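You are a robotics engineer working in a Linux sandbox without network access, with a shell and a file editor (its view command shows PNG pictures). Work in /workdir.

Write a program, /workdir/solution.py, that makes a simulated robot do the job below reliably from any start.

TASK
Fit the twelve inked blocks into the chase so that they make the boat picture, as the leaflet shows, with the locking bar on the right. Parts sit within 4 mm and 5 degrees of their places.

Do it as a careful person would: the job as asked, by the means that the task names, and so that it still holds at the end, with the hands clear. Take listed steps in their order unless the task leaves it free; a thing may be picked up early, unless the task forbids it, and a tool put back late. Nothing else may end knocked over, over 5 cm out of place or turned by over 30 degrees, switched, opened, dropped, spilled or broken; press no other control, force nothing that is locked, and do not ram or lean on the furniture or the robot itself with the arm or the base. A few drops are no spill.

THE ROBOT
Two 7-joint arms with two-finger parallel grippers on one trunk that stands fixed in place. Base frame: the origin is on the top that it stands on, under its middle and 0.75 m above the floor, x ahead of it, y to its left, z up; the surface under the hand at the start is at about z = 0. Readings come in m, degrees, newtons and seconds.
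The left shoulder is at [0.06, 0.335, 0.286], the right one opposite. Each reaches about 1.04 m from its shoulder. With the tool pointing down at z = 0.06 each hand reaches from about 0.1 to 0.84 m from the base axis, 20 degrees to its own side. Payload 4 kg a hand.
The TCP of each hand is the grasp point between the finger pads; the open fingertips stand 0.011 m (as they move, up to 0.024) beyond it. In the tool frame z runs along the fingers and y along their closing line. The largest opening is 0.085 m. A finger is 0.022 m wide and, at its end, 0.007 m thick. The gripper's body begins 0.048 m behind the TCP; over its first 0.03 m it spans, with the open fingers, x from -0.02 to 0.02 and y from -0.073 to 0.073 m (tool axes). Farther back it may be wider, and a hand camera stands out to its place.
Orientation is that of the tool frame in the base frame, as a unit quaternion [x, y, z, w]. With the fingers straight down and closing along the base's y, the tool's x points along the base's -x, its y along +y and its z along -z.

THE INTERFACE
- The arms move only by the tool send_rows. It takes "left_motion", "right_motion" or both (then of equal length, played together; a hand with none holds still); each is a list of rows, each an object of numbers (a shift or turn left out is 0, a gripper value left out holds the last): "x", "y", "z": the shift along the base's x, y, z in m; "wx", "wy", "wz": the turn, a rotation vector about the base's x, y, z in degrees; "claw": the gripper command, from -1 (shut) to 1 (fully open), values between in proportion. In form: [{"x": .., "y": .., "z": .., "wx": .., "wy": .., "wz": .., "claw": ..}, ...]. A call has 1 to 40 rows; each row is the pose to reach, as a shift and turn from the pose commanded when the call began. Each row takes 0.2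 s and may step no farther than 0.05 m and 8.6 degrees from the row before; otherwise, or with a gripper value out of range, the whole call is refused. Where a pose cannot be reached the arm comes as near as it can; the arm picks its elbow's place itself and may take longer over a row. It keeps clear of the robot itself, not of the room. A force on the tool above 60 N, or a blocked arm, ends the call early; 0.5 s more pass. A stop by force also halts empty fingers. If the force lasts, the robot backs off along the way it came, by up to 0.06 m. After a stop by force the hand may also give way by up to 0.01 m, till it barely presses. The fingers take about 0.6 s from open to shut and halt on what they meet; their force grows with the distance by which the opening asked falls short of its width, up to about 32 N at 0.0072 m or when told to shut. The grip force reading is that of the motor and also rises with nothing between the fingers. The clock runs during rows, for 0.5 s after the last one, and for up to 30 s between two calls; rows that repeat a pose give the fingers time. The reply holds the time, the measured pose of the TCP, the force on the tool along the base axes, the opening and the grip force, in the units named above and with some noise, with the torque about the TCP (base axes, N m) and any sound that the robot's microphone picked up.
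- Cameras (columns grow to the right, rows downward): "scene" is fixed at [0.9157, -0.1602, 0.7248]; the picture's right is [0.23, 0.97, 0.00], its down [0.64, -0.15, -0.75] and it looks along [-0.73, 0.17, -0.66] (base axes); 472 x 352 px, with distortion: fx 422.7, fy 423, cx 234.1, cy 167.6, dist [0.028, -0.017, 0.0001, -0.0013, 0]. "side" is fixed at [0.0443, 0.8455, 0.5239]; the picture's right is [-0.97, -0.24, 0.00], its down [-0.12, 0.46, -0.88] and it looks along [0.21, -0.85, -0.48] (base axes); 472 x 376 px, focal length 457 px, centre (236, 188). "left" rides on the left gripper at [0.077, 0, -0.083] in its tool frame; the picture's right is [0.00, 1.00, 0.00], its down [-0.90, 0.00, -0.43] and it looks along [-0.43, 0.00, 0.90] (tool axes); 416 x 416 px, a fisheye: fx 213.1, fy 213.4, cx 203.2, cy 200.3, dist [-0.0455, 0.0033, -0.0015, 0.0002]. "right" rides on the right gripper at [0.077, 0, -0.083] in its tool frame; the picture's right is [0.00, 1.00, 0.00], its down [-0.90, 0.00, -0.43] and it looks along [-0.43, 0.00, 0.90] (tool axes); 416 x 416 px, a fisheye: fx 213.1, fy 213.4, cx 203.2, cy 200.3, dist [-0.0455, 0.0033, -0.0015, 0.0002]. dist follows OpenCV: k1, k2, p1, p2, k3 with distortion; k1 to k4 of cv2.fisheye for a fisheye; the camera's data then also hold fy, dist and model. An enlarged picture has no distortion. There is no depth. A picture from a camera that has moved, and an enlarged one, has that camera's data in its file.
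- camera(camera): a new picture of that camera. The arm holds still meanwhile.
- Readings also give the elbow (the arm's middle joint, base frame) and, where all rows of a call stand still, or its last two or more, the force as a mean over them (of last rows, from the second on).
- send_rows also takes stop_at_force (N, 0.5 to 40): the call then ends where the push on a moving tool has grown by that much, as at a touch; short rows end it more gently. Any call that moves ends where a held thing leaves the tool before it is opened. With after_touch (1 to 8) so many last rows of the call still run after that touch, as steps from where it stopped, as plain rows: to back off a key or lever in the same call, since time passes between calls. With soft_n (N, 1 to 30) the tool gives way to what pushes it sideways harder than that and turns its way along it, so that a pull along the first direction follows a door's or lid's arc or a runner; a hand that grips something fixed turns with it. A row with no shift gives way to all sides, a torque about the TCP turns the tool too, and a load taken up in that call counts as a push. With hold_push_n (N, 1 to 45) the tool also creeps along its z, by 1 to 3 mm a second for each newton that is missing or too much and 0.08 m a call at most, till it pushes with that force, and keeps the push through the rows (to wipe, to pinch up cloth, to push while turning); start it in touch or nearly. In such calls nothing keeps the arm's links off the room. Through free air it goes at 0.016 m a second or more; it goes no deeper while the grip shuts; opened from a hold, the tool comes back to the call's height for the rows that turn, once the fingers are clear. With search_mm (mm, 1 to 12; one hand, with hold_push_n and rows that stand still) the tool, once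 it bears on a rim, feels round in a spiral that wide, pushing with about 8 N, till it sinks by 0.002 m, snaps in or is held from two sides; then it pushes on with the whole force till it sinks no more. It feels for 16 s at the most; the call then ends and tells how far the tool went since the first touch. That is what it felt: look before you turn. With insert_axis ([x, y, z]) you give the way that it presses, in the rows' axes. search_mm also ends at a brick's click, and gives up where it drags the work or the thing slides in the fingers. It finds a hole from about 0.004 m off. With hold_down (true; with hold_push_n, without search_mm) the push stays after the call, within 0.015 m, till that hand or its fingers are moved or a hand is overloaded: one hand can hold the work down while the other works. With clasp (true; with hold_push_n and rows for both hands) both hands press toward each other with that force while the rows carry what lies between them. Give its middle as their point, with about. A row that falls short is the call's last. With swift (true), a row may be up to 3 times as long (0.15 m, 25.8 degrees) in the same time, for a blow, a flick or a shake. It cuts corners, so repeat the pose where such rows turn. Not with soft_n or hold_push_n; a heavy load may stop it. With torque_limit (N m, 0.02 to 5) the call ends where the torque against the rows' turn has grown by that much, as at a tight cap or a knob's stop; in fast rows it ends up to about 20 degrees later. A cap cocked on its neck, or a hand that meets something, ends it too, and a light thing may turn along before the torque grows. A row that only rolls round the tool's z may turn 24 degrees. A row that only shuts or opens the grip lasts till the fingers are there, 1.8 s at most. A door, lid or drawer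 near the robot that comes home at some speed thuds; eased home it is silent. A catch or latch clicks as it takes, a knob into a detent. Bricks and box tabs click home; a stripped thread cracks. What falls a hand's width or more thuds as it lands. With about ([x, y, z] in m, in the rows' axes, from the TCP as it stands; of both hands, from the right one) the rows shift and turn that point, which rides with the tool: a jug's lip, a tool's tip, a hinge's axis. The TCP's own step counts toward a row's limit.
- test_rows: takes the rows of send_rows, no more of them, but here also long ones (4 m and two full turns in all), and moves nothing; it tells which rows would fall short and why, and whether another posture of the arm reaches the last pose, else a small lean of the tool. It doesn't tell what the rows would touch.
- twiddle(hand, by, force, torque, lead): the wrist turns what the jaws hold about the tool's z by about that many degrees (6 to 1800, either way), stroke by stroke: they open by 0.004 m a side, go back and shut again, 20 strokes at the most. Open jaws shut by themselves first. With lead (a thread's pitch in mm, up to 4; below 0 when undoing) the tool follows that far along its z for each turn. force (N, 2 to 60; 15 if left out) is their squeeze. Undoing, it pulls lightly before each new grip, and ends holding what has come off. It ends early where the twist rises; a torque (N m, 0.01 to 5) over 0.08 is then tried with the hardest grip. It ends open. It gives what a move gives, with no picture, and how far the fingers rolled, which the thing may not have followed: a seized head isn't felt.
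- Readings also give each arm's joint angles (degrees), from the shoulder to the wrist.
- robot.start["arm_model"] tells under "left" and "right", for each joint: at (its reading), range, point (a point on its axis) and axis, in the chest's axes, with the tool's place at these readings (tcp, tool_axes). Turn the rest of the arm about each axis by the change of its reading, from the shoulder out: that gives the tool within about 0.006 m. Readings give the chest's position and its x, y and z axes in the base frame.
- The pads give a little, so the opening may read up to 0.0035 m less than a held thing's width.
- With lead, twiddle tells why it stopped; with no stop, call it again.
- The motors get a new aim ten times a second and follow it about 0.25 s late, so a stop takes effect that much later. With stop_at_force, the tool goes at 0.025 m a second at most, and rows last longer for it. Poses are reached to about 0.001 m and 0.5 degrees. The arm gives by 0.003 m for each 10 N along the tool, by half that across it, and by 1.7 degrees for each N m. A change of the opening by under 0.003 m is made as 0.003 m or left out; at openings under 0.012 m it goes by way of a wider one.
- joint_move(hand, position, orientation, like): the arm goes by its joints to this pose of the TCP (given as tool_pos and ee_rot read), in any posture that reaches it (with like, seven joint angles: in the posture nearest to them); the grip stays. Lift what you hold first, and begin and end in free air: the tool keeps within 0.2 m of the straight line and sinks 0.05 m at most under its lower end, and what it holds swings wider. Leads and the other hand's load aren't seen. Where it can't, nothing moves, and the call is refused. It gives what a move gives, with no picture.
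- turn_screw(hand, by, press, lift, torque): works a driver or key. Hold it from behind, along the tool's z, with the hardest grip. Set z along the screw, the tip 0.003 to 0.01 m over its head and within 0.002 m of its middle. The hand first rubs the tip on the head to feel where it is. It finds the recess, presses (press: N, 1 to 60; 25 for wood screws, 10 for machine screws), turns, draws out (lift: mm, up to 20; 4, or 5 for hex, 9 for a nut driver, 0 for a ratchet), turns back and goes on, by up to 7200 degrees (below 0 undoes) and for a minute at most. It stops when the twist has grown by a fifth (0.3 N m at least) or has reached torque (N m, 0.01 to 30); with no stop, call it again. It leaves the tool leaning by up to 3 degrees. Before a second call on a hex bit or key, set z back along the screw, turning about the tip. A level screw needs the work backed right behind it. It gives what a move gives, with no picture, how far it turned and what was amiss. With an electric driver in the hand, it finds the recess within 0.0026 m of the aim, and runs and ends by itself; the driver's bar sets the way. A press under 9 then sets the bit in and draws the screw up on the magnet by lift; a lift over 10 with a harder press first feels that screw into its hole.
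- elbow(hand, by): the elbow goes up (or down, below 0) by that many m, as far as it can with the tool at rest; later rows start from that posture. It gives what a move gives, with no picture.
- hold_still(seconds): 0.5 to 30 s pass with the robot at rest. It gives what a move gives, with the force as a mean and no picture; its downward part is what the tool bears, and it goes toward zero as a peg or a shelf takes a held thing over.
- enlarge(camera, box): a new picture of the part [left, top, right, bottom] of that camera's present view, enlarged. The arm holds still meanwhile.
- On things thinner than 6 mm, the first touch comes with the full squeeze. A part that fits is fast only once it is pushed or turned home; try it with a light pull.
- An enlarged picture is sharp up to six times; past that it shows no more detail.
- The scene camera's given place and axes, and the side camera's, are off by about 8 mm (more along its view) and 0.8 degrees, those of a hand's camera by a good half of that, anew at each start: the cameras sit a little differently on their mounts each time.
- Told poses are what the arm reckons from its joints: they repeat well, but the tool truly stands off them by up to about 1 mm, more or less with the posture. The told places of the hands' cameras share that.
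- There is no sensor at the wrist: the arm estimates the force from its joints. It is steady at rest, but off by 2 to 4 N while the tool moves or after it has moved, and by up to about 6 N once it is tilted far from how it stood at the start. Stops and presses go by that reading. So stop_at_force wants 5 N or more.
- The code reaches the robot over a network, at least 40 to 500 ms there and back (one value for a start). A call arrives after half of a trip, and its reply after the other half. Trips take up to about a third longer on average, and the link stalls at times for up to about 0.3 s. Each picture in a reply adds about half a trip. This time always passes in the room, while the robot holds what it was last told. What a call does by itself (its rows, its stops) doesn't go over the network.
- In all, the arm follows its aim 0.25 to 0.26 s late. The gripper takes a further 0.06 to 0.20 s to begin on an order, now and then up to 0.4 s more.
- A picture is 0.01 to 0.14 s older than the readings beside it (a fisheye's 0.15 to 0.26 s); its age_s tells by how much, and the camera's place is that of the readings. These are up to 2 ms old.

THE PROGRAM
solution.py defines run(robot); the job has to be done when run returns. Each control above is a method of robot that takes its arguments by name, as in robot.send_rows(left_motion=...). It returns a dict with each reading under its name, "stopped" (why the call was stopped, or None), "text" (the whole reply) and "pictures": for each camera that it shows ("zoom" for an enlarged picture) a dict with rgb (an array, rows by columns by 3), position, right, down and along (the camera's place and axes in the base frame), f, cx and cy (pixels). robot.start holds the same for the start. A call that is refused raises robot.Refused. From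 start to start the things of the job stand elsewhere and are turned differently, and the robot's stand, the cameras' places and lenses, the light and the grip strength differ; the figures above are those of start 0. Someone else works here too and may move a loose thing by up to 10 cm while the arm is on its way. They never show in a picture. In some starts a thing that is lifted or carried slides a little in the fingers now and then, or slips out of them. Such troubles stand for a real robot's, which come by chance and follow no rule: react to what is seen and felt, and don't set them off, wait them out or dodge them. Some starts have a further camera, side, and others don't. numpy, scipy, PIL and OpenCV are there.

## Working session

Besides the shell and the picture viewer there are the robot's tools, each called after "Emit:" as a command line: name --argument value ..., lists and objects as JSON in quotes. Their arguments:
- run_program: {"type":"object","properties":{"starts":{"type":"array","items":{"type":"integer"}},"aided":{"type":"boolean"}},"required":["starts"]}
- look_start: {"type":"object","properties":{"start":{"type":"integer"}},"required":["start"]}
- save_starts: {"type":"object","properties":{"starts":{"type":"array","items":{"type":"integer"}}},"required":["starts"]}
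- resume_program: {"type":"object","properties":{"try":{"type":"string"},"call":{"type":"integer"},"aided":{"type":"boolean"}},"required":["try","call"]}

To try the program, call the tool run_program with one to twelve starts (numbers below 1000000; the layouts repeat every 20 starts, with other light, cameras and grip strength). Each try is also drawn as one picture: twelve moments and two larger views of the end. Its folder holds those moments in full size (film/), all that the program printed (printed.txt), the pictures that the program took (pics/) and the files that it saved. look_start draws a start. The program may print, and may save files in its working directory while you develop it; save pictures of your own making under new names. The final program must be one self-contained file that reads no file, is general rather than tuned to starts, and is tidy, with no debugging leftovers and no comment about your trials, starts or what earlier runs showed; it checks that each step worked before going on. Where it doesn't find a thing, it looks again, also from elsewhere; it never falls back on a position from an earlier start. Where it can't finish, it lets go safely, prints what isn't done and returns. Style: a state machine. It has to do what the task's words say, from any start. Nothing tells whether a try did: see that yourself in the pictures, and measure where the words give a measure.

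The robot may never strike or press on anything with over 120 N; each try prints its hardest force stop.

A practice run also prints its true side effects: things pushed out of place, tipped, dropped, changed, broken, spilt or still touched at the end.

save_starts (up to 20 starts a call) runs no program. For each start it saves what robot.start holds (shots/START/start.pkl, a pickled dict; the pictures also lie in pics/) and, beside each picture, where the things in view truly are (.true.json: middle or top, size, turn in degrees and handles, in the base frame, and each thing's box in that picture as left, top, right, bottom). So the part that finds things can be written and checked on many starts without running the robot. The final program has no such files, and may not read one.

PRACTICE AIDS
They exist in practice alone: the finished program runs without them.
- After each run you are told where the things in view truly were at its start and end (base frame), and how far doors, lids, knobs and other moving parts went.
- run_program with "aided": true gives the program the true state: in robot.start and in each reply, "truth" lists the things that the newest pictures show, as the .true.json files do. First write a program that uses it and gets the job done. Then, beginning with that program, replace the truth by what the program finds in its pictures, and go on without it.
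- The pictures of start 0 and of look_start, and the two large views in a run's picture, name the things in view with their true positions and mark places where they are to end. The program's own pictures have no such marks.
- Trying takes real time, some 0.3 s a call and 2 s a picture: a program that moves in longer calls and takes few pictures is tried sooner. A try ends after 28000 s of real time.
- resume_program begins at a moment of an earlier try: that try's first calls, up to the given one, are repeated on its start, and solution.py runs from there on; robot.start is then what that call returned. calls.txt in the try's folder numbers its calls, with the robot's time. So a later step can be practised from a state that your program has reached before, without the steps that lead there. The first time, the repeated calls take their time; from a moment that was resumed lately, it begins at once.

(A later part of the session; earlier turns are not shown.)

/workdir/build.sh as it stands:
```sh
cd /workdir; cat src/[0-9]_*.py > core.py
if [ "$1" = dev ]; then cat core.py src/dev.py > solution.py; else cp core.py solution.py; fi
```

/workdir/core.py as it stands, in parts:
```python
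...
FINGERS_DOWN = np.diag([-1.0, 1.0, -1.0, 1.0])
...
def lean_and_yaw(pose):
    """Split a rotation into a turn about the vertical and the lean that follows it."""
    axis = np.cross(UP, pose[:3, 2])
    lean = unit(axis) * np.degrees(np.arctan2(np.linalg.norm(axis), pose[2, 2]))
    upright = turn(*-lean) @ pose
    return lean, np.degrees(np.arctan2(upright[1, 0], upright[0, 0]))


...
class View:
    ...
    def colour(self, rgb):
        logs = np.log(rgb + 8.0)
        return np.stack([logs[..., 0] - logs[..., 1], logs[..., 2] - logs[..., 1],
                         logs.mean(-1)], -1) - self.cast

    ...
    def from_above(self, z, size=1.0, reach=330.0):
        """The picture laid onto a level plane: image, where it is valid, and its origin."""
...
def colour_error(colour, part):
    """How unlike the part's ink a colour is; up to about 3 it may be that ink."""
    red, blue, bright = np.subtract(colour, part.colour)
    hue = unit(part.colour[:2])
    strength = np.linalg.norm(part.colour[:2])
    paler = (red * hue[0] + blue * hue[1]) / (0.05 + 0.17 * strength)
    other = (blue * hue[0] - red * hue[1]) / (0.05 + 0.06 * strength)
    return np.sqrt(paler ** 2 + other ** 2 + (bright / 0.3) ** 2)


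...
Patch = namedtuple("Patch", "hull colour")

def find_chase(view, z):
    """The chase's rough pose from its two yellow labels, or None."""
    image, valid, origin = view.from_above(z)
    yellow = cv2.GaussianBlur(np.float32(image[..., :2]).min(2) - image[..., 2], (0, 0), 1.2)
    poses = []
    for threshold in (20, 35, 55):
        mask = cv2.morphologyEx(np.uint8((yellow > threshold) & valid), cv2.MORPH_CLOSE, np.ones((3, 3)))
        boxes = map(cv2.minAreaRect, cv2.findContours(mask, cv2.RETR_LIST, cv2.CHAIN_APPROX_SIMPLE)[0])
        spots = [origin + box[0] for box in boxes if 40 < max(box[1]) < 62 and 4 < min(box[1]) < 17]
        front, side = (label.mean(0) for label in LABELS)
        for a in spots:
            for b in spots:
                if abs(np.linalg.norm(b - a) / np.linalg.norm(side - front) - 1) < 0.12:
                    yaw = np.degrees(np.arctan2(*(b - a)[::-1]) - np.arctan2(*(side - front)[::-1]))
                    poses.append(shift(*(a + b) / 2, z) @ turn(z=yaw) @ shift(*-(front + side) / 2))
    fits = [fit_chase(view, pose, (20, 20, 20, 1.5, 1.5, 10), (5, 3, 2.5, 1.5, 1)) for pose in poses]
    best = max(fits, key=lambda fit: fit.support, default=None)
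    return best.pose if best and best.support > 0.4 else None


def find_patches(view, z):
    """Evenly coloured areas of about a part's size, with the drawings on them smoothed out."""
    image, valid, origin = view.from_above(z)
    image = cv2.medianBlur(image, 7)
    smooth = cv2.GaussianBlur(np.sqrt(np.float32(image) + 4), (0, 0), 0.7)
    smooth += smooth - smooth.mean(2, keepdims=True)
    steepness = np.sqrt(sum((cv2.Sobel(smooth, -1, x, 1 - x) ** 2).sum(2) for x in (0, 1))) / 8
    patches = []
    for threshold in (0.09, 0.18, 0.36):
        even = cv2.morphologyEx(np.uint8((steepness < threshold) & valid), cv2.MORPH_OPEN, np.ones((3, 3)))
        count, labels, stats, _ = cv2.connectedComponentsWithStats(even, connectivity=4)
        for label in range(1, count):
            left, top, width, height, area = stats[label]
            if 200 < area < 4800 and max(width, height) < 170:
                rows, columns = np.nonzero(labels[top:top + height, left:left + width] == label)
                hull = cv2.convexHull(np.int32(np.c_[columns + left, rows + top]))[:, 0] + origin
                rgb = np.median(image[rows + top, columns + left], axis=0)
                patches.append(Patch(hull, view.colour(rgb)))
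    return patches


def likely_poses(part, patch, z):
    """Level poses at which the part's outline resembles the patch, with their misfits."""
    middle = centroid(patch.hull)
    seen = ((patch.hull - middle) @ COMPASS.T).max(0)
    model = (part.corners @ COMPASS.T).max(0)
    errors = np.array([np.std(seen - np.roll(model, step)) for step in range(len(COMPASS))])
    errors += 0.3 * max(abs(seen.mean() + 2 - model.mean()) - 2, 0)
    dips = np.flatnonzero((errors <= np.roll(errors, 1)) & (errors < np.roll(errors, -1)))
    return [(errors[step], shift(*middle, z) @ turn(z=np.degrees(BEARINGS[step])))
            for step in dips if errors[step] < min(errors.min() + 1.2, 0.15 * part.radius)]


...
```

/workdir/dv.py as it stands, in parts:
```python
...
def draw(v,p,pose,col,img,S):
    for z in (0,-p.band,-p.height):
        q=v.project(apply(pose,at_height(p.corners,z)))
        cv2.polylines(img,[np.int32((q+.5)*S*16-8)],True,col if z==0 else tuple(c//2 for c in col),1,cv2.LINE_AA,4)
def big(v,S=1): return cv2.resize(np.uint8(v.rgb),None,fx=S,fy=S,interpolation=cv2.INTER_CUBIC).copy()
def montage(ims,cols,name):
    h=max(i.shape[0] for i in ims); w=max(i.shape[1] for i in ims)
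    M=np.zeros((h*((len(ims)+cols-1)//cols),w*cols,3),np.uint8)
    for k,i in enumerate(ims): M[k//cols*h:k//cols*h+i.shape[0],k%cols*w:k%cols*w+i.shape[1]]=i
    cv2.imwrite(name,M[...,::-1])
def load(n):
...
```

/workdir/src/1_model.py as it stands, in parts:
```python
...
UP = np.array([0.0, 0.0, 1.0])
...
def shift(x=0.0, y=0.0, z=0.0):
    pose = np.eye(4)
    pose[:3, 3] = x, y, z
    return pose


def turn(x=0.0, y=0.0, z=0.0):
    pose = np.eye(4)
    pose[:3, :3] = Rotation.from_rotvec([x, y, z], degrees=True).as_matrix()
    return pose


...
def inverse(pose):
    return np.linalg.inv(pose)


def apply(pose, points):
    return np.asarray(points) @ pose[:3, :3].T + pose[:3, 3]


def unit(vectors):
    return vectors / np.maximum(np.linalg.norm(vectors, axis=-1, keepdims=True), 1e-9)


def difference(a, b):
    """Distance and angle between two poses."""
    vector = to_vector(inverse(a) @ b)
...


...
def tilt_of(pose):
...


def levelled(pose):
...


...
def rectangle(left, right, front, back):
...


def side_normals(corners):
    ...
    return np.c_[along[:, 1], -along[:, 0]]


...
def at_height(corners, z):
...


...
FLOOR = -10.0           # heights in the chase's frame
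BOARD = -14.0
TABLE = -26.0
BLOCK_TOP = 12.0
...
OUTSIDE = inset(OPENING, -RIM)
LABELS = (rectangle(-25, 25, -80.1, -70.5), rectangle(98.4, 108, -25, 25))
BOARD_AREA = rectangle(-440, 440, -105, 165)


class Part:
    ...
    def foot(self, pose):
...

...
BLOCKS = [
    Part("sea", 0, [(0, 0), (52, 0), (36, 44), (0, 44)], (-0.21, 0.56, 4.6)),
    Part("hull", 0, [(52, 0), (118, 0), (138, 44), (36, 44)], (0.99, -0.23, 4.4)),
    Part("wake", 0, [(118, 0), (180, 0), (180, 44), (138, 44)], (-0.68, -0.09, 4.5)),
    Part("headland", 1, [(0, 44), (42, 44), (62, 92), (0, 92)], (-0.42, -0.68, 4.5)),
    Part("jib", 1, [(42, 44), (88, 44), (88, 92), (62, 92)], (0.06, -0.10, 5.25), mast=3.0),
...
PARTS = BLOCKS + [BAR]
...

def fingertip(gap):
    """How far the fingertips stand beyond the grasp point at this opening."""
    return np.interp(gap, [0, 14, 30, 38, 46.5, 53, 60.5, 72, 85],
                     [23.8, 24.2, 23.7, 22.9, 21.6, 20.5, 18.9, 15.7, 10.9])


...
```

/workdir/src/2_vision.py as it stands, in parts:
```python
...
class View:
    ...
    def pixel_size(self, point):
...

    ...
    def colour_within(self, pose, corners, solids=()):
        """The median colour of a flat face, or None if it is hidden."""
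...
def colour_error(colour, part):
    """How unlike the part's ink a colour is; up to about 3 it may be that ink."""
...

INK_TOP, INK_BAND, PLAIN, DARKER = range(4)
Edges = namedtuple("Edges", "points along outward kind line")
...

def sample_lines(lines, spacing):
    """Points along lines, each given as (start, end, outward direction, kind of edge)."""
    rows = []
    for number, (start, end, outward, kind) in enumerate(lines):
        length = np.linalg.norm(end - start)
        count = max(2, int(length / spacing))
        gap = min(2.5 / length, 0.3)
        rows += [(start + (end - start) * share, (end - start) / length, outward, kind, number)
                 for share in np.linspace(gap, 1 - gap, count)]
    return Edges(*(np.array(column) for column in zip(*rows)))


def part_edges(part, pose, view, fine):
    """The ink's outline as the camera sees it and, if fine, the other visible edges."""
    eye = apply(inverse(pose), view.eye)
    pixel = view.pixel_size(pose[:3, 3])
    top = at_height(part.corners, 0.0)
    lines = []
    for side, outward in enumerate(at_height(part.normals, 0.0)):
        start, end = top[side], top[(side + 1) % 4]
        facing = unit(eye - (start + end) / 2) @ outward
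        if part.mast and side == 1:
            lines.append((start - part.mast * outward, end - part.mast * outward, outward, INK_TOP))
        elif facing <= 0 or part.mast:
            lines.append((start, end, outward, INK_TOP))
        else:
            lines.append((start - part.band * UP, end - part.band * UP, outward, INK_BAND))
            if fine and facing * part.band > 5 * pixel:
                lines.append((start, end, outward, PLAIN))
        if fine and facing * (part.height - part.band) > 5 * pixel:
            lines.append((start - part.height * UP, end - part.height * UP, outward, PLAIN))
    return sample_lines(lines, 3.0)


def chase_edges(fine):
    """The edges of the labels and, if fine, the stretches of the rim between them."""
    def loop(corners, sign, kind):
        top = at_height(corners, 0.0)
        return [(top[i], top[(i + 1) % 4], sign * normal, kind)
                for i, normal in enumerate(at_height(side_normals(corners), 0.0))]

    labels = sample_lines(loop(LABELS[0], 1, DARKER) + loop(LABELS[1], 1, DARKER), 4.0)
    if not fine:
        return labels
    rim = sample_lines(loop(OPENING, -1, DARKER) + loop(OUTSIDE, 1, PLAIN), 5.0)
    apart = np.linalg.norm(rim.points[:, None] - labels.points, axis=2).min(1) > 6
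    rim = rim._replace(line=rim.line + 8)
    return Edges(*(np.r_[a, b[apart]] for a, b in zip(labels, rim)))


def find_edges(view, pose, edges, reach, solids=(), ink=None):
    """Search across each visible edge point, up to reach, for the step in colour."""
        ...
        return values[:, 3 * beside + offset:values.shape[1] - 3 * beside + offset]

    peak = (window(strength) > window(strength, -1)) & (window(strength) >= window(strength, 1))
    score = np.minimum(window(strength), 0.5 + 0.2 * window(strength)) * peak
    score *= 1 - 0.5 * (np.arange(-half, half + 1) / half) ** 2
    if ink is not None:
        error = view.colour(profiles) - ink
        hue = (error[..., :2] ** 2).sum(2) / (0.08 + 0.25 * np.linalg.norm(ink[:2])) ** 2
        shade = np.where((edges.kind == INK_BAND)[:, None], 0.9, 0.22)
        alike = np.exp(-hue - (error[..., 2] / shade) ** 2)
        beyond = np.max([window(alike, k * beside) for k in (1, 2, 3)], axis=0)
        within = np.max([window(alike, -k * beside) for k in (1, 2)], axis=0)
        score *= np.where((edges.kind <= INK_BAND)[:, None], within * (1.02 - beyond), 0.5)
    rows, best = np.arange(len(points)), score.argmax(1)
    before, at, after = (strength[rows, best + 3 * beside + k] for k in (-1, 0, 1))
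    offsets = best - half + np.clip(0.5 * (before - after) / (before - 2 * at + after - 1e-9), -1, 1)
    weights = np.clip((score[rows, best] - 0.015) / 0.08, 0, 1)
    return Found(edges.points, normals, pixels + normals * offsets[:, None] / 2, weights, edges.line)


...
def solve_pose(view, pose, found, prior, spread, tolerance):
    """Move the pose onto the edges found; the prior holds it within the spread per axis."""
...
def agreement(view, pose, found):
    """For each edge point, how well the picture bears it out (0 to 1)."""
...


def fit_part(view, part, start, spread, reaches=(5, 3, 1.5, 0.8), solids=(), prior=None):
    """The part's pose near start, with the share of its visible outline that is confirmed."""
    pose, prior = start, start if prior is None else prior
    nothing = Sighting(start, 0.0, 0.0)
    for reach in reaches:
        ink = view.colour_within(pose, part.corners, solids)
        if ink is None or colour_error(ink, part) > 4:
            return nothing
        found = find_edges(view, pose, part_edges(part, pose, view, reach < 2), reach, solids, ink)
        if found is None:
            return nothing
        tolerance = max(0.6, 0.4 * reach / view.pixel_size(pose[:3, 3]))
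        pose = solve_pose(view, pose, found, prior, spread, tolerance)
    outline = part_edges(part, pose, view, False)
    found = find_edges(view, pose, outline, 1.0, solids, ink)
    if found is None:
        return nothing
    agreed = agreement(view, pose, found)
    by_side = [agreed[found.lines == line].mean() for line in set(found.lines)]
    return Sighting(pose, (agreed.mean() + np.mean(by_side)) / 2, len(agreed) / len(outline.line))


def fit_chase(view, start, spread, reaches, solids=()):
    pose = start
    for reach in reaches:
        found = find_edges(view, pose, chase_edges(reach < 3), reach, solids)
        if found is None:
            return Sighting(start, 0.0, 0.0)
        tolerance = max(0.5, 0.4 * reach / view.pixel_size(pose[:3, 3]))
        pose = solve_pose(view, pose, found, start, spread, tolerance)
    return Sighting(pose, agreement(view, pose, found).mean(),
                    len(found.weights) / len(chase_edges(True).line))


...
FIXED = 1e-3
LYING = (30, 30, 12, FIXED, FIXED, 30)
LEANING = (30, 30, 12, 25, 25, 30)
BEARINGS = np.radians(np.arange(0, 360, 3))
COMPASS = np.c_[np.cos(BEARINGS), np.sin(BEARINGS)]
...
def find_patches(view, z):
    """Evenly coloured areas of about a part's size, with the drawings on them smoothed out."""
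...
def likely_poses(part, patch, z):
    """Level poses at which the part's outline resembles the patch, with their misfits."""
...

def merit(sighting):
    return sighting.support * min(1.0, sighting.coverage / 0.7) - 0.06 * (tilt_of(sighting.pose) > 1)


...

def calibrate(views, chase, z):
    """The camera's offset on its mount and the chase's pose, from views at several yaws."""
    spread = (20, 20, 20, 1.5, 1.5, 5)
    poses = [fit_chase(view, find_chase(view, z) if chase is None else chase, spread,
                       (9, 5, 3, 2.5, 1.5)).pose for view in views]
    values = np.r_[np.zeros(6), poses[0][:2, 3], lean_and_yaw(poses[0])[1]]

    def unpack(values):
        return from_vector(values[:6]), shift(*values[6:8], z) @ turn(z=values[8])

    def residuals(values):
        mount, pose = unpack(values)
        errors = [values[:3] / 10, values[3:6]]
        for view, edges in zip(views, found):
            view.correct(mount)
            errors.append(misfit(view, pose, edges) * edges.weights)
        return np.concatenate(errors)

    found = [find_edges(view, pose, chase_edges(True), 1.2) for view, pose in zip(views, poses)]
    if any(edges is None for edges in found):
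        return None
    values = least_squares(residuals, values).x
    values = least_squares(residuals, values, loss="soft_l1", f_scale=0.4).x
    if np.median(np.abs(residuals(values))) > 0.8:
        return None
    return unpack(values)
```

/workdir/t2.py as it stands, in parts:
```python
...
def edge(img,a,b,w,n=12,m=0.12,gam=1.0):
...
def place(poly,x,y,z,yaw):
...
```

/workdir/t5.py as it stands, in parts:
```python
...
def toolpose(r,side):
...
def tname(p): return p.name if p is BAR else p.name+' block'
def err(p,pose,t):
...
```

View /workdir/v/m.png

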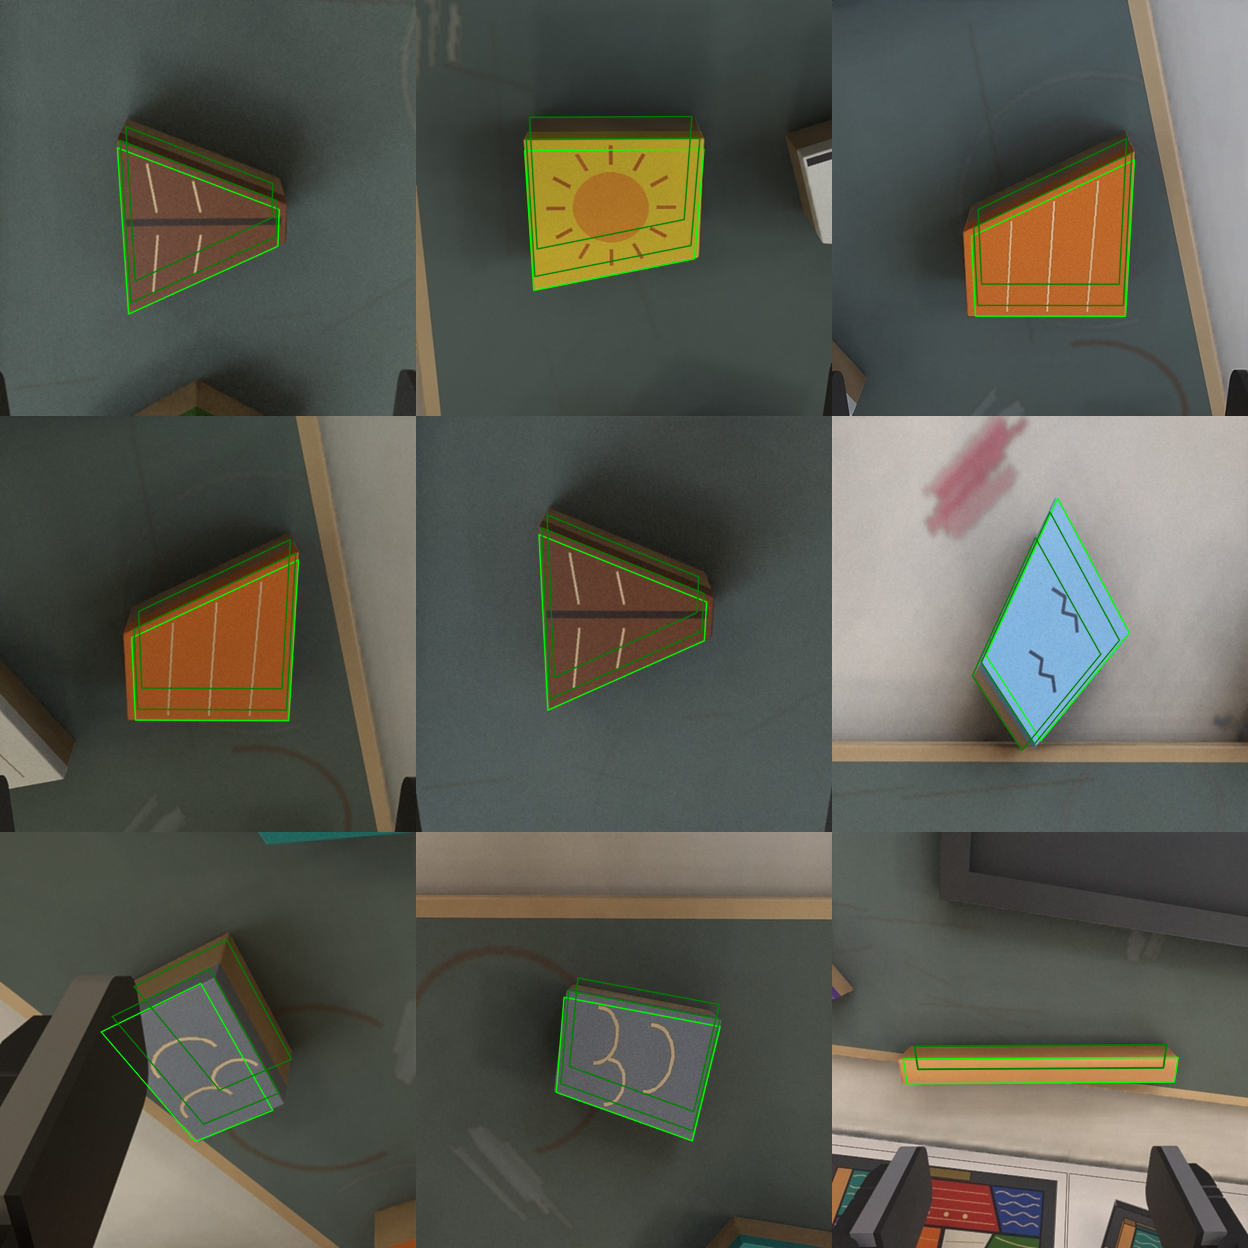

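```bash
cd /workdir && df -h . | tail -1 && python - <<'E'
s=open('src/2_vision.py').read()
a=s.index('INK_TOP, INK_BAND, PLAIN, DARKER'); b=s.index('def sample_lines')
s=s[:a]+'''INK, PLAIN, DARKER = range(3)
Edges = namedtuple("Edges", "points along outward kind line")
Found = namedtuple("Found", "points normals pixels weights lines")
Sighting = namedtuple("Sighting", "pose support coverage detail", defaults=(0.0, 0.0, 0.0))


'''+s[b:]
a=s.index('def part_edges'); b=s.index('def chase_edges')
s=s[:a]+'''def side_pixels(part, pose, view):
    """For each side of the part, how many pixels a millimetre of its height takes up."""
    middles = at_height(part.corners + np.roll(part.corners, -1, axis=0), 0.0) / 2
    facing = (unit(apply(inverse(pose), view.eye) - middles)[:, :2] * part.normals).sum(1)
    return facing / view.pixel_size(pose[:3, 3])


def part_edges(part, pose, view, lit, kinds):
    """The part's visible edges. The top's colour ends at the INK edges: on the lit sides,
    where the band is as bright as the top, that is the band's lower edge."""
    top = at_height(part.corners, 0.0)
    lines = []
    for side, scale in enumerate(side_pixels(part, pose, view)):
        start, end, outward = top[side], top[(side + 1) % 4], np.r_[part.normals[side], 0.0]
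        ink = -part.band * UP * (side in lit)
        if part.mast and side == 1:
            ink = -part.mast * outward
        if INK in kinds:
            lines.append((start + ink, end + ink, outward, INK))
        if PLAIN in kinds:
            depths = {0.0, part.band, part.height} if scale * part.band > 3 else {0.0}
            lines += [(start - depth * UP, end - depth * UP, outward, PLAIN) for depth in depths]
    return sample_lines(lines, 3.0)


'''+s[b:]
s=s.replace('''        shade = np.where((edges.kind == INK_BAND)[:, None], 0.9, 0.22)
        alike = np.exp(-hue - (error[..., 2] / shade) ** 2)
''','''        alike = np.exp(-hue - (error[..., 2] / 0.22) ** 2)
''').replace("(edges.kind <= INK_BAND)[:, None]","(edges.kind == INK)[:, None]")
a=s.index('def fit_part'); b=s.index('def fit_chase')
s=s[:a]+'''def fit_outline(view, part, start, prior, spread, reaches, solids, lit):
    pose = start
    for reach in reaches:
        ink = view.colour_within(pose, part.corners, solids)
        if ink is None or colour_error(ink, part) > 4:
            return Sighting(start)
        edges = part_edges(part, pose, view, lit, (INK, PLAIN) if reach < 1 else (INK,))
        found = find_edges(view, pose, edges, reach, solids, ink)
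        if found is None:
            return Sighting(start)
        tolerance = max(0.6, 0.4 * reach / view.pixel_size(pose[:3, 3]))
        pose = solve_pose(view, pose, found, prior, spread, tolerance)
    outline = part_edges(part, pose, view, lit, (INK,))
    found = find_edges(view, pose, outline, 1.0, solids, ink)
    others = find_edges(view, pose, part_edges(part, pose, view, lit, (PLAIN,)), 0.8, solids)
    if found is None or others is None:
        return Sighting(start)
    agreed = agreement(view, pose, found)
    by_side = [agreed[found.lines == line].mean() for line in set(found.lines)]
    return Sighting(pose, (agreed.mean() + np.mean(by_side)) / 2, len(agreed) / len(outline.line),
                    agreement(view, pose, others).mean())


def fit_part(view, part, start, spread, solids=(), reaches=(6, 3, 1.5, 0.8)):
    """The part's pose near start, and how well the picture bears out its edges."""
    best, lit = fit_outline(view, part, start, start, spread, reaches, solids, ()), ()
    scales = side_pixels(part, best.pose, view)
    for side in np.argsort(-scales):
        if scales[side] * part.band > 1 and best.support > 0.25:
            fit = fit_outline(view, part, best.pose, start, spread, reaches, solids, lit + (side,))
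            if merit(fit) > merit(best):
                best, lit = fit, lit + (side,)
    return best


def merit(sighting):
    return (0.75 * sighting.support + 0.25 * sighting.detail) * min(1.0, sighting.coverage / 0.75)


'''+s[b:]
s=s.replace("return Sighting(start, 0.0, 0.0)","return Sighting(start)")
s=s.replace('''LYING = (30, 30, 12, FIXED, FIXED, 30)
LEANING = (30, 30, 12, 25, 25, 30)''','''LYING = (30, 30, 0.15, FIXED, FIXED, 30)
LEANING = (30, 30, 12, 25, 25, 30)''')
a=s.index('def merit(sighting):\n    return sighting.support'); b=s.index('def calibrate')
s=s[:a]+'''def along_ray(view, pose, z):
    """The pose, moved along the line of sight to that height."""
    ray = pose[:3, 3] - view.eye
    return shift(*ray * (z - pose[2, 3]) / ray[2]) @ pose


def refine(view, part, starts, ground, solids=()):
    """The best fit from these rough poses: lying flat if that will do, else leaning."""
    fits = [Sighting(starts[0])]
    for start in starts:
        for level in ground.levels(part, start):
            flat = along_ray(view, levelled(start), level + part.height)
            fits.append(fit_part(view, part, flat, LYING, solids))
    best = max(fits, key=merit)
    if best.support > 0.93 and not ground.uneven(part, best.pose):
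        return best
    for start in starts[:3]:
        if ground.uneven(part, start):
            leans = [turn(x, y) for x, y in 20 * COMPASS[::24]]
            for guess in [start] + [levelled(start) @ lean for lean in leans]:
                fit = fit_part(view, part, guess, LEANING, solids)
                if 4 < tilt_of(fit.pose) < 50 and ground.bears(part, fit.pose):
                    fits.append(fit)
    return max(fits, key=lambda fit: merit(fit) - 0.04 * (tilt_of(fit.pose) > 1))


def search(view, parts, ground, solids=()):
    """Sightings of those of the parts that the picture shows anywhere."""
    z = ground.board + BLOCKS[0].height
    patches = find_patches(view, z)
    sightings = {}
    for part in parts:
        guesses = sorted((guess for patch in patches if colour_error(patch.colour, part) < 3.2
                          for guess in likely_poses(part, patch, z)), key=lambda guess: guess[0])
        starts = []
        for _, pose in guesses:
            if ground.holds(pose) and all(np.any(np.greater(difference(pose, start), (4, 12)))
                                          for start in starts):
                starts.append(pose)
        if starts:
            best = refine(view, part, starts[:6], ground, solids)
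            if merit(best) > 0.6:
                sightings[part] = best
    return sightings


'''+s[b:]
open('src/2_vision.py','w').write(s)

m=open('src/1_model.py').read()
m=m.replace('''def fingertip(gap):''','''class Ground:
    """What a part can rest on: the table, the board, the chase and the other parts."""

    def __init__(self, chase, poses):
        self.chase, self.poses = chase, poses
        self.table, self.board, self.floor = chase[2, 3] + np.array([TABLE, BOARD, FLOOR])

    def beyond(self, area, pose):
        """How far a pose's origin lies outside an area of the chase's frame."""
        spot = apply(inverse(self.chase), pose[:3, 3])[:2]
        return ((spot - area) * side_normals(area)).sum(1).max()

    def holds(self, pose):
        return self.beyond(WORK_AREA, pose) < 0

    def neighbours(self, part, pose, within):
        return [other for other, place in self.poses.items() if other is not part
                and np.linalg.norm(place[:2, 3] - pose[:2, 3]) < within]

    def levels(self, part, pose):
        """The heights at which the part's foot may lie flat near this pose."""
        levels = [self.table] * bool(self.beyond(BOARD_AREA, pose) > -10)
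        if self.beyond(BOARD_AREA, pose) < 10 and self.beyond(OUTSIDE, pose) > -10:
            levels.append(self.board)
        if self.beyond(OUTSIDE, pose) < 10:
            levels += [self.floor, self.chase[2, 3]]
        return levels + [self.poses[other][2, 3] for other in self.neighbours(part, pose, 35)[:1]]

    def uneven(self, part, pose):
        """Whether there is anything near this pose for the part to lean on."""
        return bool(-8 < self.beyond(BOARD_AREA, pose) < part.radius + 8
                    or self.beyond(OUTSIDE, pose) < part.radius
                    or self.neighbours(part, pose, part.radius + 20))

    def bears(self, part, pose):
        lowest = part.foot(pose)[:, 2].min()
        return self.table - 12 < lowest < self.chase[2, 3] + BLOCK_TOP + 5


def fingertip(gap):''').replace('''BOARD_AREA = rectangle(-440, 440, -105, 165)
''','''BOARD_AREA = rectangle(-440, 440, -105, 165)
WORK_AREA = rectangle(-560, 560, -260, 205)
''')
open('src/1_model.py','w').write(m)
E
sh build.sh dev 2>/dev/null
cat > t6.py <<'E'
from dv import *
np.set_printoptions(suppress=True,linewidth=200,precision=2)
for n in map(int,sys.argv[1:]):
    T,views=load(n); best={}; E=[]; tt=[]
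    for tag,v,c in views:
        if tag=='chase': continue
        t0=time.time()
        res=search(v,PARTS if tag=='tile' else [p for p in PARTS if tname(p)==tag],Ground(c,{}))
        tt.append(time.time()-t0)
        if tag!='tile' and not res: print('  MISS',tag)
        for p,f in res.items():
            e=err(p,f.pose,T[tname(p)]); 
            bad=np.abs(e).max()>(4 if tag=='tile' else 2.2)
            if tag=='tile' and (p not in best or merit(f)>best[p][0]): best[p]=(merit(f),e)
            if tag!='tile': E.append(np.r_[e,f.support,f.detail])
            if bad or tag!='tile' and f.support<.85: print('  ',tag[:4],p.name,e,'tilt',T[tname(p)]['tilt'],'sup %.2f cov %.2f det %.2f'%f[1:])
    print(n,'tile missed',[p.name for p in PARTS if p not in best or np.abs(best[p][1]).max()>4],'min merit %.2f'%min(b[0] for b in best.values()),'close mean',np.mean(E,0),'sd',np.std(E,0),'t',round(max(tt),1))
E
cat > par.sh <<'E'
s=$1; shift; a=""; b=""; k=0
for n in "$@"; do if [ $((k%2)) = 0 ]; then a="$a $n"; else b="$b $n"; fi; k=$((k+1)); done
export OMP_NUM_THREADS=1 OPENBLAS_NUM_THREADS=1
python $s $a > v/a.txt 2>&1 & python $s $b > v/b.txt 2>&1; wait; cat v/a.txt v/b.txt
E
sh par.sh t6.py 0 1 2 3 5 6 11 13
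```

```text
/dev/vda        252G  1.7G   80G   3% /
   tile headland [-0.58  4.73 -5.23  1.47 -1.89] tilt 13 sup 0.90 cov 0.80 det 0.83
   tile cloud [ 114.99 -406.46    5.87  104.85   17.71] tilt 0 sup 0.83 cov 0.53 det 0.93
   tile sail [ 106.24 -383.09   -0.01  -85.49    0.  ] tilt 0 sup 0.60 cov 1.00 det 0.73
   tile locking bar [ 1.18 -4.71  8.21 -0.51  9.52] tilt 0 sup 0.99 cov 1.00 det 0.98
   sea  sea [-0.43 -0.56  0.17 -0.14  0.  ] tilt 0 sup 0.84 cov 1.00 det 0.88
   jib  jib [-0.53 -1.2   0.18 -0.06  0.  ] tilt 0 sup 0.82 cov 1.00 det 0.92
0 tile missed ['sea', 'headland', 'locking bar'] min merit 0.80 close mean [ 0.   -0.63  0.23 -0.29  0.06  0.91  0.9 ] sd [0.46 0.66 0.27 0.42 0.21 0.05 0.04] t 2.1
   tile locking bar [ 33.25 285.96  -2.01   0.68  17.79] tilt 0 sup 0.80 cov 1.00 det 0.69
   jib  jib [0.47 2.98 0.13 0.27 0.  ] tilt 0 sup 0.85 cov 1.00 det 0.80
   sail sail [-0.27  2.92  0.17  0.04  0.  ] tilt 0 sup 0.95 cov 1.00 det 0.95
2 tile missed ['sea', 'headland', 'hill', 'dawn sky', 'topsail', 'gull'] min merit 0.92 close mean [0.38 2.13 0.19 0.01 0.   0.94 0.93] sd [0.51 0.6  0.12 0.16 0.   0.04 0.06] t 1.8
   tile jib [ 4.68 -0.4   0.01 -0.56  0.  ] tilt 0 sup 0.95 cov 0.65 det 0.56
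   tile sail [  80.75 -371.28    0.    -65.91    0.  ] tilt 0 sup 0.57 cov 1.00 det 0.70
   tile cloud [  88.25 -109.92    0.    -50.93    0.  ] tilt 0 sup 0.74 cov 0.65 det 0.75
   tile dawn sky [  0.16 -10.39  -8.45 106.09 -14.62] tilt 27 sup 0.66 cov 1.00 det 0.69
   tile sun [ 4.26 -1.19  0.01 -0.79  0.  ] tilt 0 sup 0.99 cov 1.00 det 0.99
   jib  jib [-0.32  0.52  0.19 -0.39  0.  ] tilt 0 sup 0.84 cov 1.00 det 0.94
5 tile missed ['sea', 'hill', 'sun'] min merit 0.91 close mean [ 0.32  0.51  0.05 -0.57 -0.04  0.93  0.94] sd [0.75 0.62 0.34 0.28 0.16 0.04 0.03] t 2.2
   tile locking bar [-4.44  9.62  8.37  1.14  7.34] tilt 0 sup 1.00 cov 0.86 det 0.97
   tile dawn sky [-8.98 -8.26 16.43 -1.81 -1.33] tilt 21 sup 0.93 cov 1.00 det 0.92
   tile hull [ 4.9  -1.54  0.01 -0.55  0.  ] tilt 0 sup 0.99 cov 0.79 det 1.00
   tile cloud [147.43 -97.5   -0.01 158.22   0.  ] tilt 0 sup 0.81 cov 1.00 det 0.60
   tile sun [-1.25 -4.24  7.06 -1.13  4.04] tilt 0 sup 0.98 cov 1.00 det 0.99
   tile sail [  82.72 -376.21   -0.01  -65.19    0.  ] tilt 0 sup 0.58 cov 1.00 det 0.72
   tile dawn sky [-1.41 -0.45  0.97  2.17 -8.05] tilt 21 sup 0.98 cov 1.00 det 0.99
   tile gull [ 7.51  2.33 17.    0.7   3.06] tilt 16 sup 0.94 cov 1.00 det 0.94
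   tile locking bar [ -5.48 -14.32  19.78  -0.64   8.9 ] tilt 0 sup 0.99 cov 1.00 det 0.95
   jib  jib [-0.07 -0.23  0.23 -0.55  0.  ] tilt 0 sup 0.78 cov 1.00 det 0.87
11 tile missed ['sea', 'hull', 'wake', 'dawn sky', 'sun', 'locking bar'] min merit 0.90 close mean [ 0.95 -0.36  0.16 -0.22  0.14  0.94  0.94] sd [0.83 0.43 0.58 0.36 0.34 0.05 0.03] t 2.2
   tile wake [-1.05 -0.77  7.43 -0.15  0.3 ] tilt 31 sup 0.96 cov 1.00 det 0.97
   tile sail [  83.99 -375.25    0.    -64.5     0.  ] tilt 0 sup 0.59 cov 1.00 det 0.74
   tile sail [  82.68 -373.57   -0.    -64.78    0.  ] tilt 0 sup 0.63 cov 1.00 det 0.74
1 tile missed ['sea', 'wake', 'hill'] min merit 0.81 close mean [-0.07  0.61  0.07  0.24 -0.04  0.95  0.95] sd [0.58 0.66 0.19 0.24 0.13 0.03 0.03] t 2.1
   tile locking bar [-242.79  332.32    3.46   -4.66   40.42] tilt 0 sup 0.75 cov 1.00 det 0.79
   tile jib [ 146.15 -407.37    5.94   88.35   14.41] tilt 0 sup 0.61 cov 1.00 det 0.84
   tile cloud [ 238.82 -514.56   10.62    9.69   10.71] tilt 0 sup 0.68 cov 1.00 det 0.77
   tile headland [2.1  6.99 8.56 0.76 4.49] tilt 0 sup 0.97 cov 0.82 det 0.98
   tile cloud [  80.32 -106.26    0.    119.36    0.  ] tilt 0 sup 0.64 cov 1.00 det 0.66
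   tile sail [  81.46 -375.95    0.    -64.86    0.  ] tilt 0 sup 0.61 cov 1.00 det 0.71
   clou cloud [-3.01 -1.07 -0.15 -0.34  0.  ] tilt 0 sup 0.95 cov 0.78 det 0.82
3 tile missed ['sea', 'wake', 'headland', 'hill'] min merit 0.88 close mean [-0.37 -0.15  0.08 -0.22  0.    0.95  0.94] sd [0.92 0.59 0.1  0.29 0.   0.02 0.05] t 2.4
6 tile missed ['sea', 'hull', 'wake', 'jib', 'sail', 'hill', 'cloud', 'sun'] min merit 0.90 close mean [ 0.16 -0.6  -0.07 -0.36  0.09  0.96  0.94] sd [0.4  0.42 0.27 0.27 0.19 0.03 0.04] t 2.2
   tile jib [  74.13 -332.82   15.59   88.86   12.46] tilt 0 sup 0.72 cov 0.85 det 0.61
   tile sail [ 158.4  -376.07   12.    143.09    0.  ] tilt 0 sup 0.59 cov 1.00 det 0.73
   tile sail [ 159.44 -373.58   12.01  143.92    0.  ] tilt 0 sup 0.62 cov 1.00 det 0.71
13 tile missed ['sea', 'hill'] min merit 0.90 close mean [-0.68  0.31  0.11  0.02  0.03  0.95  0.92] sd [0.39 0.62 0.27 0.29 0.11 0.03 0.07] t 2.7
```

```bash
cd /workdir && python - <<'E'
from dv import *
T,views=load(0); ims=[]
for tag,v,c in views:
    if tag=='tile':
        img=big(v)
        for p,f in search(v,PARTS,Ground(c,{})).items(): draw(v,p,f.pose,(0,255,0),img,1)
        ims.append(img)
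for n,name in [(0,'sea'),(11,'jib')]:
    T,views=load(n); p=[p for p in PARTS if p.name==name][0]
    v,c=[(v,c) for tag,v,c in views if tag==tname(p)][0]
    f=search(v,[p],Ground(c,{}))[p]; img=big(v); draw(v,p,f.pose,(0,255,0),img,1); ims.append(img)
montage(ims,3,'v/m.png')
E
```

```text
(no output)
```

View /workdir/v/m.png

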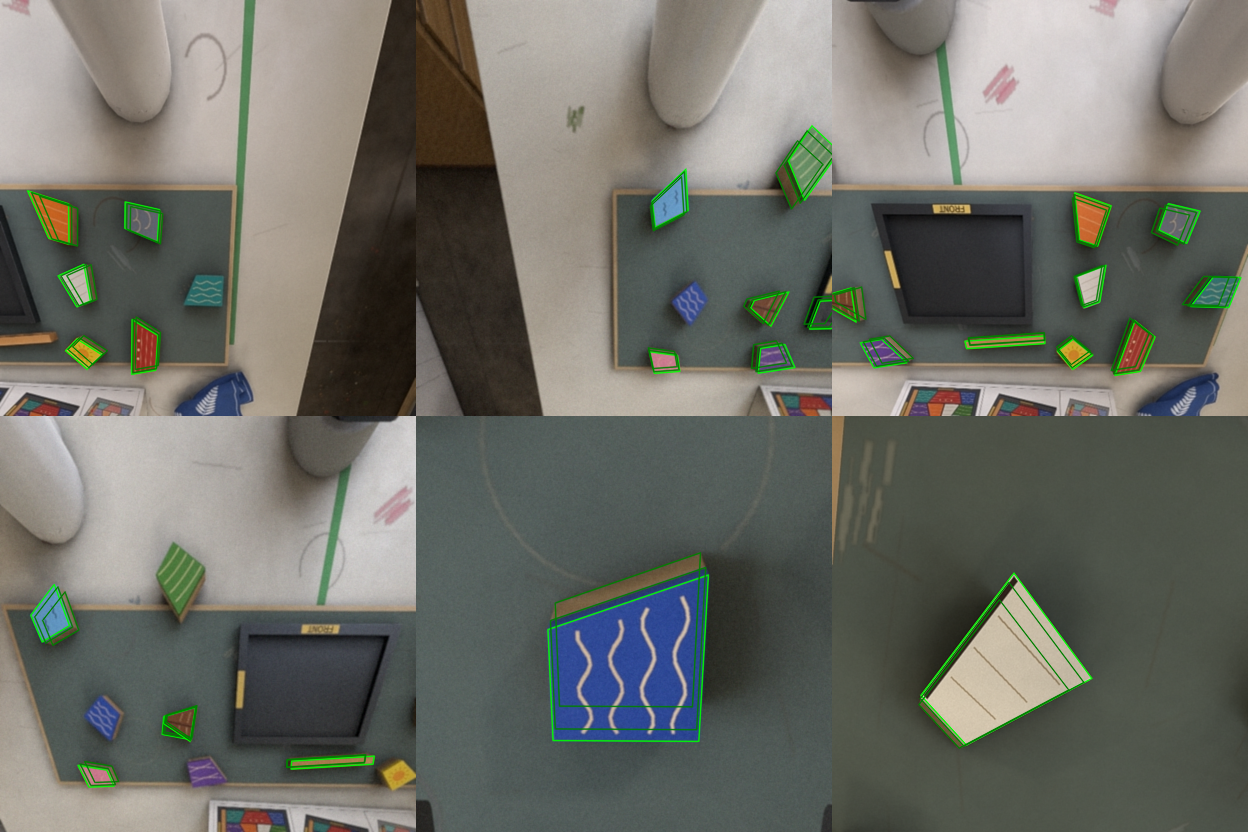

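```bash
cd /workdir && python - <<'E'
s=open('src/2_vision.py').read()
s=s.replace('''        ink = -part.band * UP * (side in lit)
        if part.mast and side == 1:
            ink = -part.mast * outward
        if INK in kinds:
            lines.append((start + ink, end + ink, outward, INK))
''','''        if INK in kinds and part.mast and side == 1:
            lines.append((start - part.mast * outward, end - part.mast * outward, outward, DARKER))
        elif INK in kinds:
            depth = part.band * (side in lit)
            lines.append((start - depth * UP, end - depth * UP, outward, INK))
''')
s=s.replace('''    red, blue, bright = np.subtract(colour, part.colour)
''','''    red, blue, bright = np.moveaxis(colour - part.colour, -1, 0)
''')
a=s.index('def find_patches'); b=s.index('def likely_poses')
s=s[:a]+'''def find_patches(view, parts, z):
    """Areas of about a part's size that are even in colour or have one of the parts' inks."""
    image, valid, origin = view.from_above(z)
    colours = view.colour(np.float32(image))
    masks = [cv2.morphologyEx(np.uint8(colour_error(colours, part) < 2.3), cv2.MORPH_CLOSE, disc(9))
             for part in parts]
    image = cv2.medianBlur(image, 7)
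    smooth = cv2.GaussianBlur(np.sqrt(np.float32(image) + 4), (0, 0), 0.7)
    smooth += smooth - smooth.mean(2, keepdims=True)
    steepness = np.sqrt(sum((cv2.Sobel(smooth, -1, x, 1 - x) ** 2).sum(2) for x in (0, 1))) / 8
    masks += [np.uint8(steepness < threshold) for threshold in (0.09, 0.18, 0.36)]
    patches = []
    for mask in masks:
        mask = cv2.morphologyEx(mask * valid, cv2.MORPH_OPEN, disc(5))
        count, labels, stats, _ = cv2.connectedComponentsWithStats(mask, connectivity=4)
        for label in range(1, count):
            left, top, width, height, area = stats[label]
            if 200 < area < 4800 and max(width, height) < 170:
                rows, columns = np.nonzero(labels[top:top + height, left:left + width] == label)
                hull = cv2.convexHull(np.int32(np.c_[columns + left, rows + top]))[:, 0] + origin
                rgb = np.median(image[rows + top, columns + left], axis=0)
                patches.append(Patch(hull, view.colour(rgb)))
    return patches


'''+s[b:]
s=s.replace('''def find_chase(view, z):''','''def disc(size):
    return cv2.getStructuringElement(cv2.MORPH_ELLIPSE, (size, size))


def find_chase(view, z):''').replace("find_patches(view, z)\n","find_patches(view, parts, z)\n")
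s=s.replace("if best.support > 0.93 and not ground.uneven(part, best.pose):","if merit(best) > 0.92:").replace("0.04 * (tilt_of(fit.pose) > 1)","0.08 * (tilt_of(fit.pose) > 1)")
open('src/2_vision.py','w').write(s)
E
sh build.sh dev 2>/dev/null; sh par.sh t6.py 0 1 3 5 11 13 | grep -v "^   tile"
python - <<'E'
import pickle,json,glob,numpy as np
from core import *
from t5 import toolpose
np.set_printoptions(suppress=True,linewidth=200,precision=0)
for n in range(20):
    st=pickle.load(open(f'shots/{n}/start.pkl','rb'))
    out=[]
    for s in('left','right'):
        T=toolpose(st,s); l,y=lean_and_yaw(T@FINGERS_DOWN)
        out.append(f"{T[:3,3]} lean{l[:2]} yaw {y:.0f} q{np.array(st[s+'_joint angles'])}")
    print(n,*out, np.array(st['arm_model']['left']['point'][0])*1e3+np.array(st['chest position'])*1e3)
E
```

```text
   sea  sea [-0.43 -0.56  0.17 -0.14  0.  ] tilt 0 sup 0.85 cov 1.00 det 0.88
   jib  jib [-0.53 -1.2   0.18 -0.06  0.  ] tilt 0 sup 0.82 cov 1.00 det 0.92
0 tile missed ['headland', 'locking bar'] min merit 0.79 close mean [ 0.   -0.63  0.23 -0.29  0.06  0.91  0.9 ] sd [0.46 0.66 0.27 0.42 0.22 0.05 0.04] t 2.0
   clou cloud [-3.01 -1.07 -0.15 -0.34  0.  ] tilt 0 sup 0.95 cov 0.78 det 0.82
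3 tile missed [] min merit 0.88 close mean [-0.37 -0.15  0.08 -0.22  0.    0.95  0.94] sd [0.92 0.59 0.1  0.29 0.   0.02 0.05] t 1.5
   jib  jib [-0.01 -0.27  0.24 -0.59  0.  ] tilt 0 sup 0.79 cov 1.00 det 0.87
11 tile missed ['hull', 'dawn sky', 'sun'] min merit 0.90 close mean [ 0.95 -0.37  0.16 -0.22  0.14  0.94  0.94] sd [0.82 0.43 0.59 0.36 0.34 0.05 0.03] t 2.7
1 tile missed ['wake'] min merit 0.81 close mean [-0.07  0.61  0.07  0.24 -0.04  0.95  0.95] sd [0.58 0.66 0.19 0.24 0.13 0.03 0.03] t 1.7
   jib  jib [-0.32  0.52  0.19 -0.39  0.  ] tilt 0 sup 0.84 cov 1.00 det 0.94
5 tile missed ['sun'] min merit 0.87 close mean [ 0.31  0.56  0.13 -0.56  0.02  0.93  0.93] sd [0.75 0.55 0.14 0.28 0.08 0.04 0.03] t 2.3
13 tile missed [] min merit 0.86 close mean [-0.68  0.31  0.11  0.02  0.03  0.95  0.92] sd [0.39 0.62 0.27 0.29 0.11 0.03 0.07] t 1.7
0 [415. 198. 304.] lean[0. 0.] yaw 0 q[ -1.  12. -26.  95.   6.  74. 154.] [ 441. -130.  266.] lean[0. 0.] yaw 0 q[  2.  23. -36.  90.  14.  71. 139.] [ 60. 330. 157.]
1 [504. 202. 275.] lean[0. 0.] yaw 0 q[-15.  31. -50.  83.  24.  77. 143.] [ 442. -129.  312.] lean[0. 0.] yaw -0 q[  0.  22. -40.  84.  14.  79. 139.] [ 60. 330. 158.]
2 [535.  89. 309.] lean[0. 0.] yaw -0 q[ 11.  35. -32.  62.  18.  87. 141.] [ 514. -365.  308.] lean[0. 0.] yaw 0 q[  34.   28.   61.   82.  -25.   84. -152.] [ 60. 330. 157.]
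3 [510. 397. 336.] lean[0. 0.] yaw 0 q[  26.   26.   56.   78.  -21.   87. -152.] [376.  -4. 336.] lean[0. 0.] yaw -0 q[ 47.  20.   2.  77.  -1.  83. 135.] [ 60. 330. 158.]
4 [496. 437. 302.] lean[ 0. -0.] yaw 0 q[  27.   29.   65.   85.  -26.   83. -141.] [535. -92. 258.] lean[ 0. -0.] yaw 0 q[  9.  36. -32.  70.  19.  78. 140.] [ 60. 330. 158.]
5 [429. 164. 276.] lean[-0.  0.] yaw -0 q[ -7.  20. -42.  94.  14.  72. 142.] [ 410. -209.  354.] lean[-0. -0.] yaw -0 q[-33.  20. -73.  88.  20.  86. 140.] [ 60. 330. 158.]
6 [499. 393. 305.] lean[ 0. -0.] yaw 0 q[  23.   22.   47.   85.  -17.   80. -156.] [376. -13. 357.] lean[0. 0.] yaw -0 q[ 45.  18.   1.  75.  -0.  87. 135.] [ 60. 330. 158.]
7 [410. 209. 321.] lean[0. 0.] yaw 0 q[-31.  20. -68.  93.  19.  80. 141.] [ 425. -175.  329.] lean[0. 0.] yaw -0 q[-11.  17. -46.  88.  12.  81. 144.] [ 60. 330. 158.]
8 [427. 171. 296.] lean[0. 0.] yaw 0 q[  1.  16. -29.  92.   8.  74. 149.] [ 498. -217.  267.] lean[ 0. -0.] yaw 0 q[-20.  32. -56.  86.  26.  76. 142.] [ 60. 330. 157.]
9 [430. 162. 314.] lean[0. 0.] yaw -0 q[ -5.  18. -40.  88.  12.  78. 144.] [ 488. -240.  286.] lean[-0. -0.] yaw 0 q[-26.  31. -62.  86.  28.  79. 143.] [ 60. 330. 157.]
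10 [472. 369. 293.] lean[0. 0.] yaw 0 q[  44.   28.   77.   93.  -28.   81. -144.] [452. -79. 278.] lean[0. 0.] yaw -0 q[ 56.  25.  37.  84. -16.  76. 162.] [ 60. 330. 158.]
11 [444. 373. 305.] lean[ 0. -0.] yaw -0 q[  44.   19.   69.   96.  -18.   78. -153.] [374. -40. 321.] lean[0. 0.] yaw -0 q[ 36.  17.  -9.  84.   2.  79. 135.] [ 60. 330. 158.]
12 [475. 263. 307.] lean[0. 0.] yaw 0 q[-30.  26. -59.  86.  22.  80. 150.] [ 431. -160.  338.] lean[0. 0.] yaw 0 q[ -8.  18. -44.  84.  13.  82. 143.] [ 60. 330. 158.]
13 [474. 266. 349.] lean[ 0. -0.] yaw -0 q[-29.  23. -57.  80.  20.  87. 153.] [ 430. -164.  283.] lean[-0.  0.] yaw -0 q[ -5.  19. -40.  93.  13.  73. 143.] [ 60. 330. 158.]
14 [531. 391. 314.] lean[ 0. -0.] yaw 0 q[  23.   28.   50.   77.  -21.   84. -154.] [376.  -1. 299.] lean[ 0. -0.] yaw 0 q[ 46.  21.  -0.  82.   0.  77. 134.] [ 60. 330. 158.]
15 [412. 203. 340.] lean[0. 0.] yaw 0 q[-34.  28. -83.  89.  28.  88. 131.] [ 497. -223.  296.] lean[ 0. -0.] yaw 0 q[-23.  32. -62.  82.  29.  82. 141.] [ 60. 330. 158.]
16 [436. 450. 250.] lean[0. 0.] yaw 0 q[  18.   18.   48.  101.  -15.   67. -146.] [375. -28. 308.] lean[0. 0.] yaw -0 q[ 40.  18.  -5.  85.   2.  77. 135.] [ 60. 330. 158.]
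17 [539.  72. 355.] lean[0. 0.] yaw 0 q[ 19.  35. -20.  51.  11.  96. 145.] [ 419. -407.  271.] lean[ 0. -0.] yaw 0 q[  47.   27.   86.  104.  -28.   76. -135.] [ 60. 330. 157.]
18 [425. 178. 304.] lean[ 0. -0.] yaw 0 q[  0.  15. -28.  92.   7.  75. 150.] [ 437. -143.  267.] lean[0. 0.] yaw 0 q[  0.  22. -37.  92.  13.  71. 141.] [ 60. 330. 157.]
19 [397. 486. 338.] lean[ 0. -0.] yaw -0 q[  -2.    8.   28.   92.   -4.   80. -150.] [376.  -0. 331.] lean[ 0. -0.] yaw -0 q[ 48.  20.   3.  77.  -1.  82. 135.] [ 60. 330. 158.]
```

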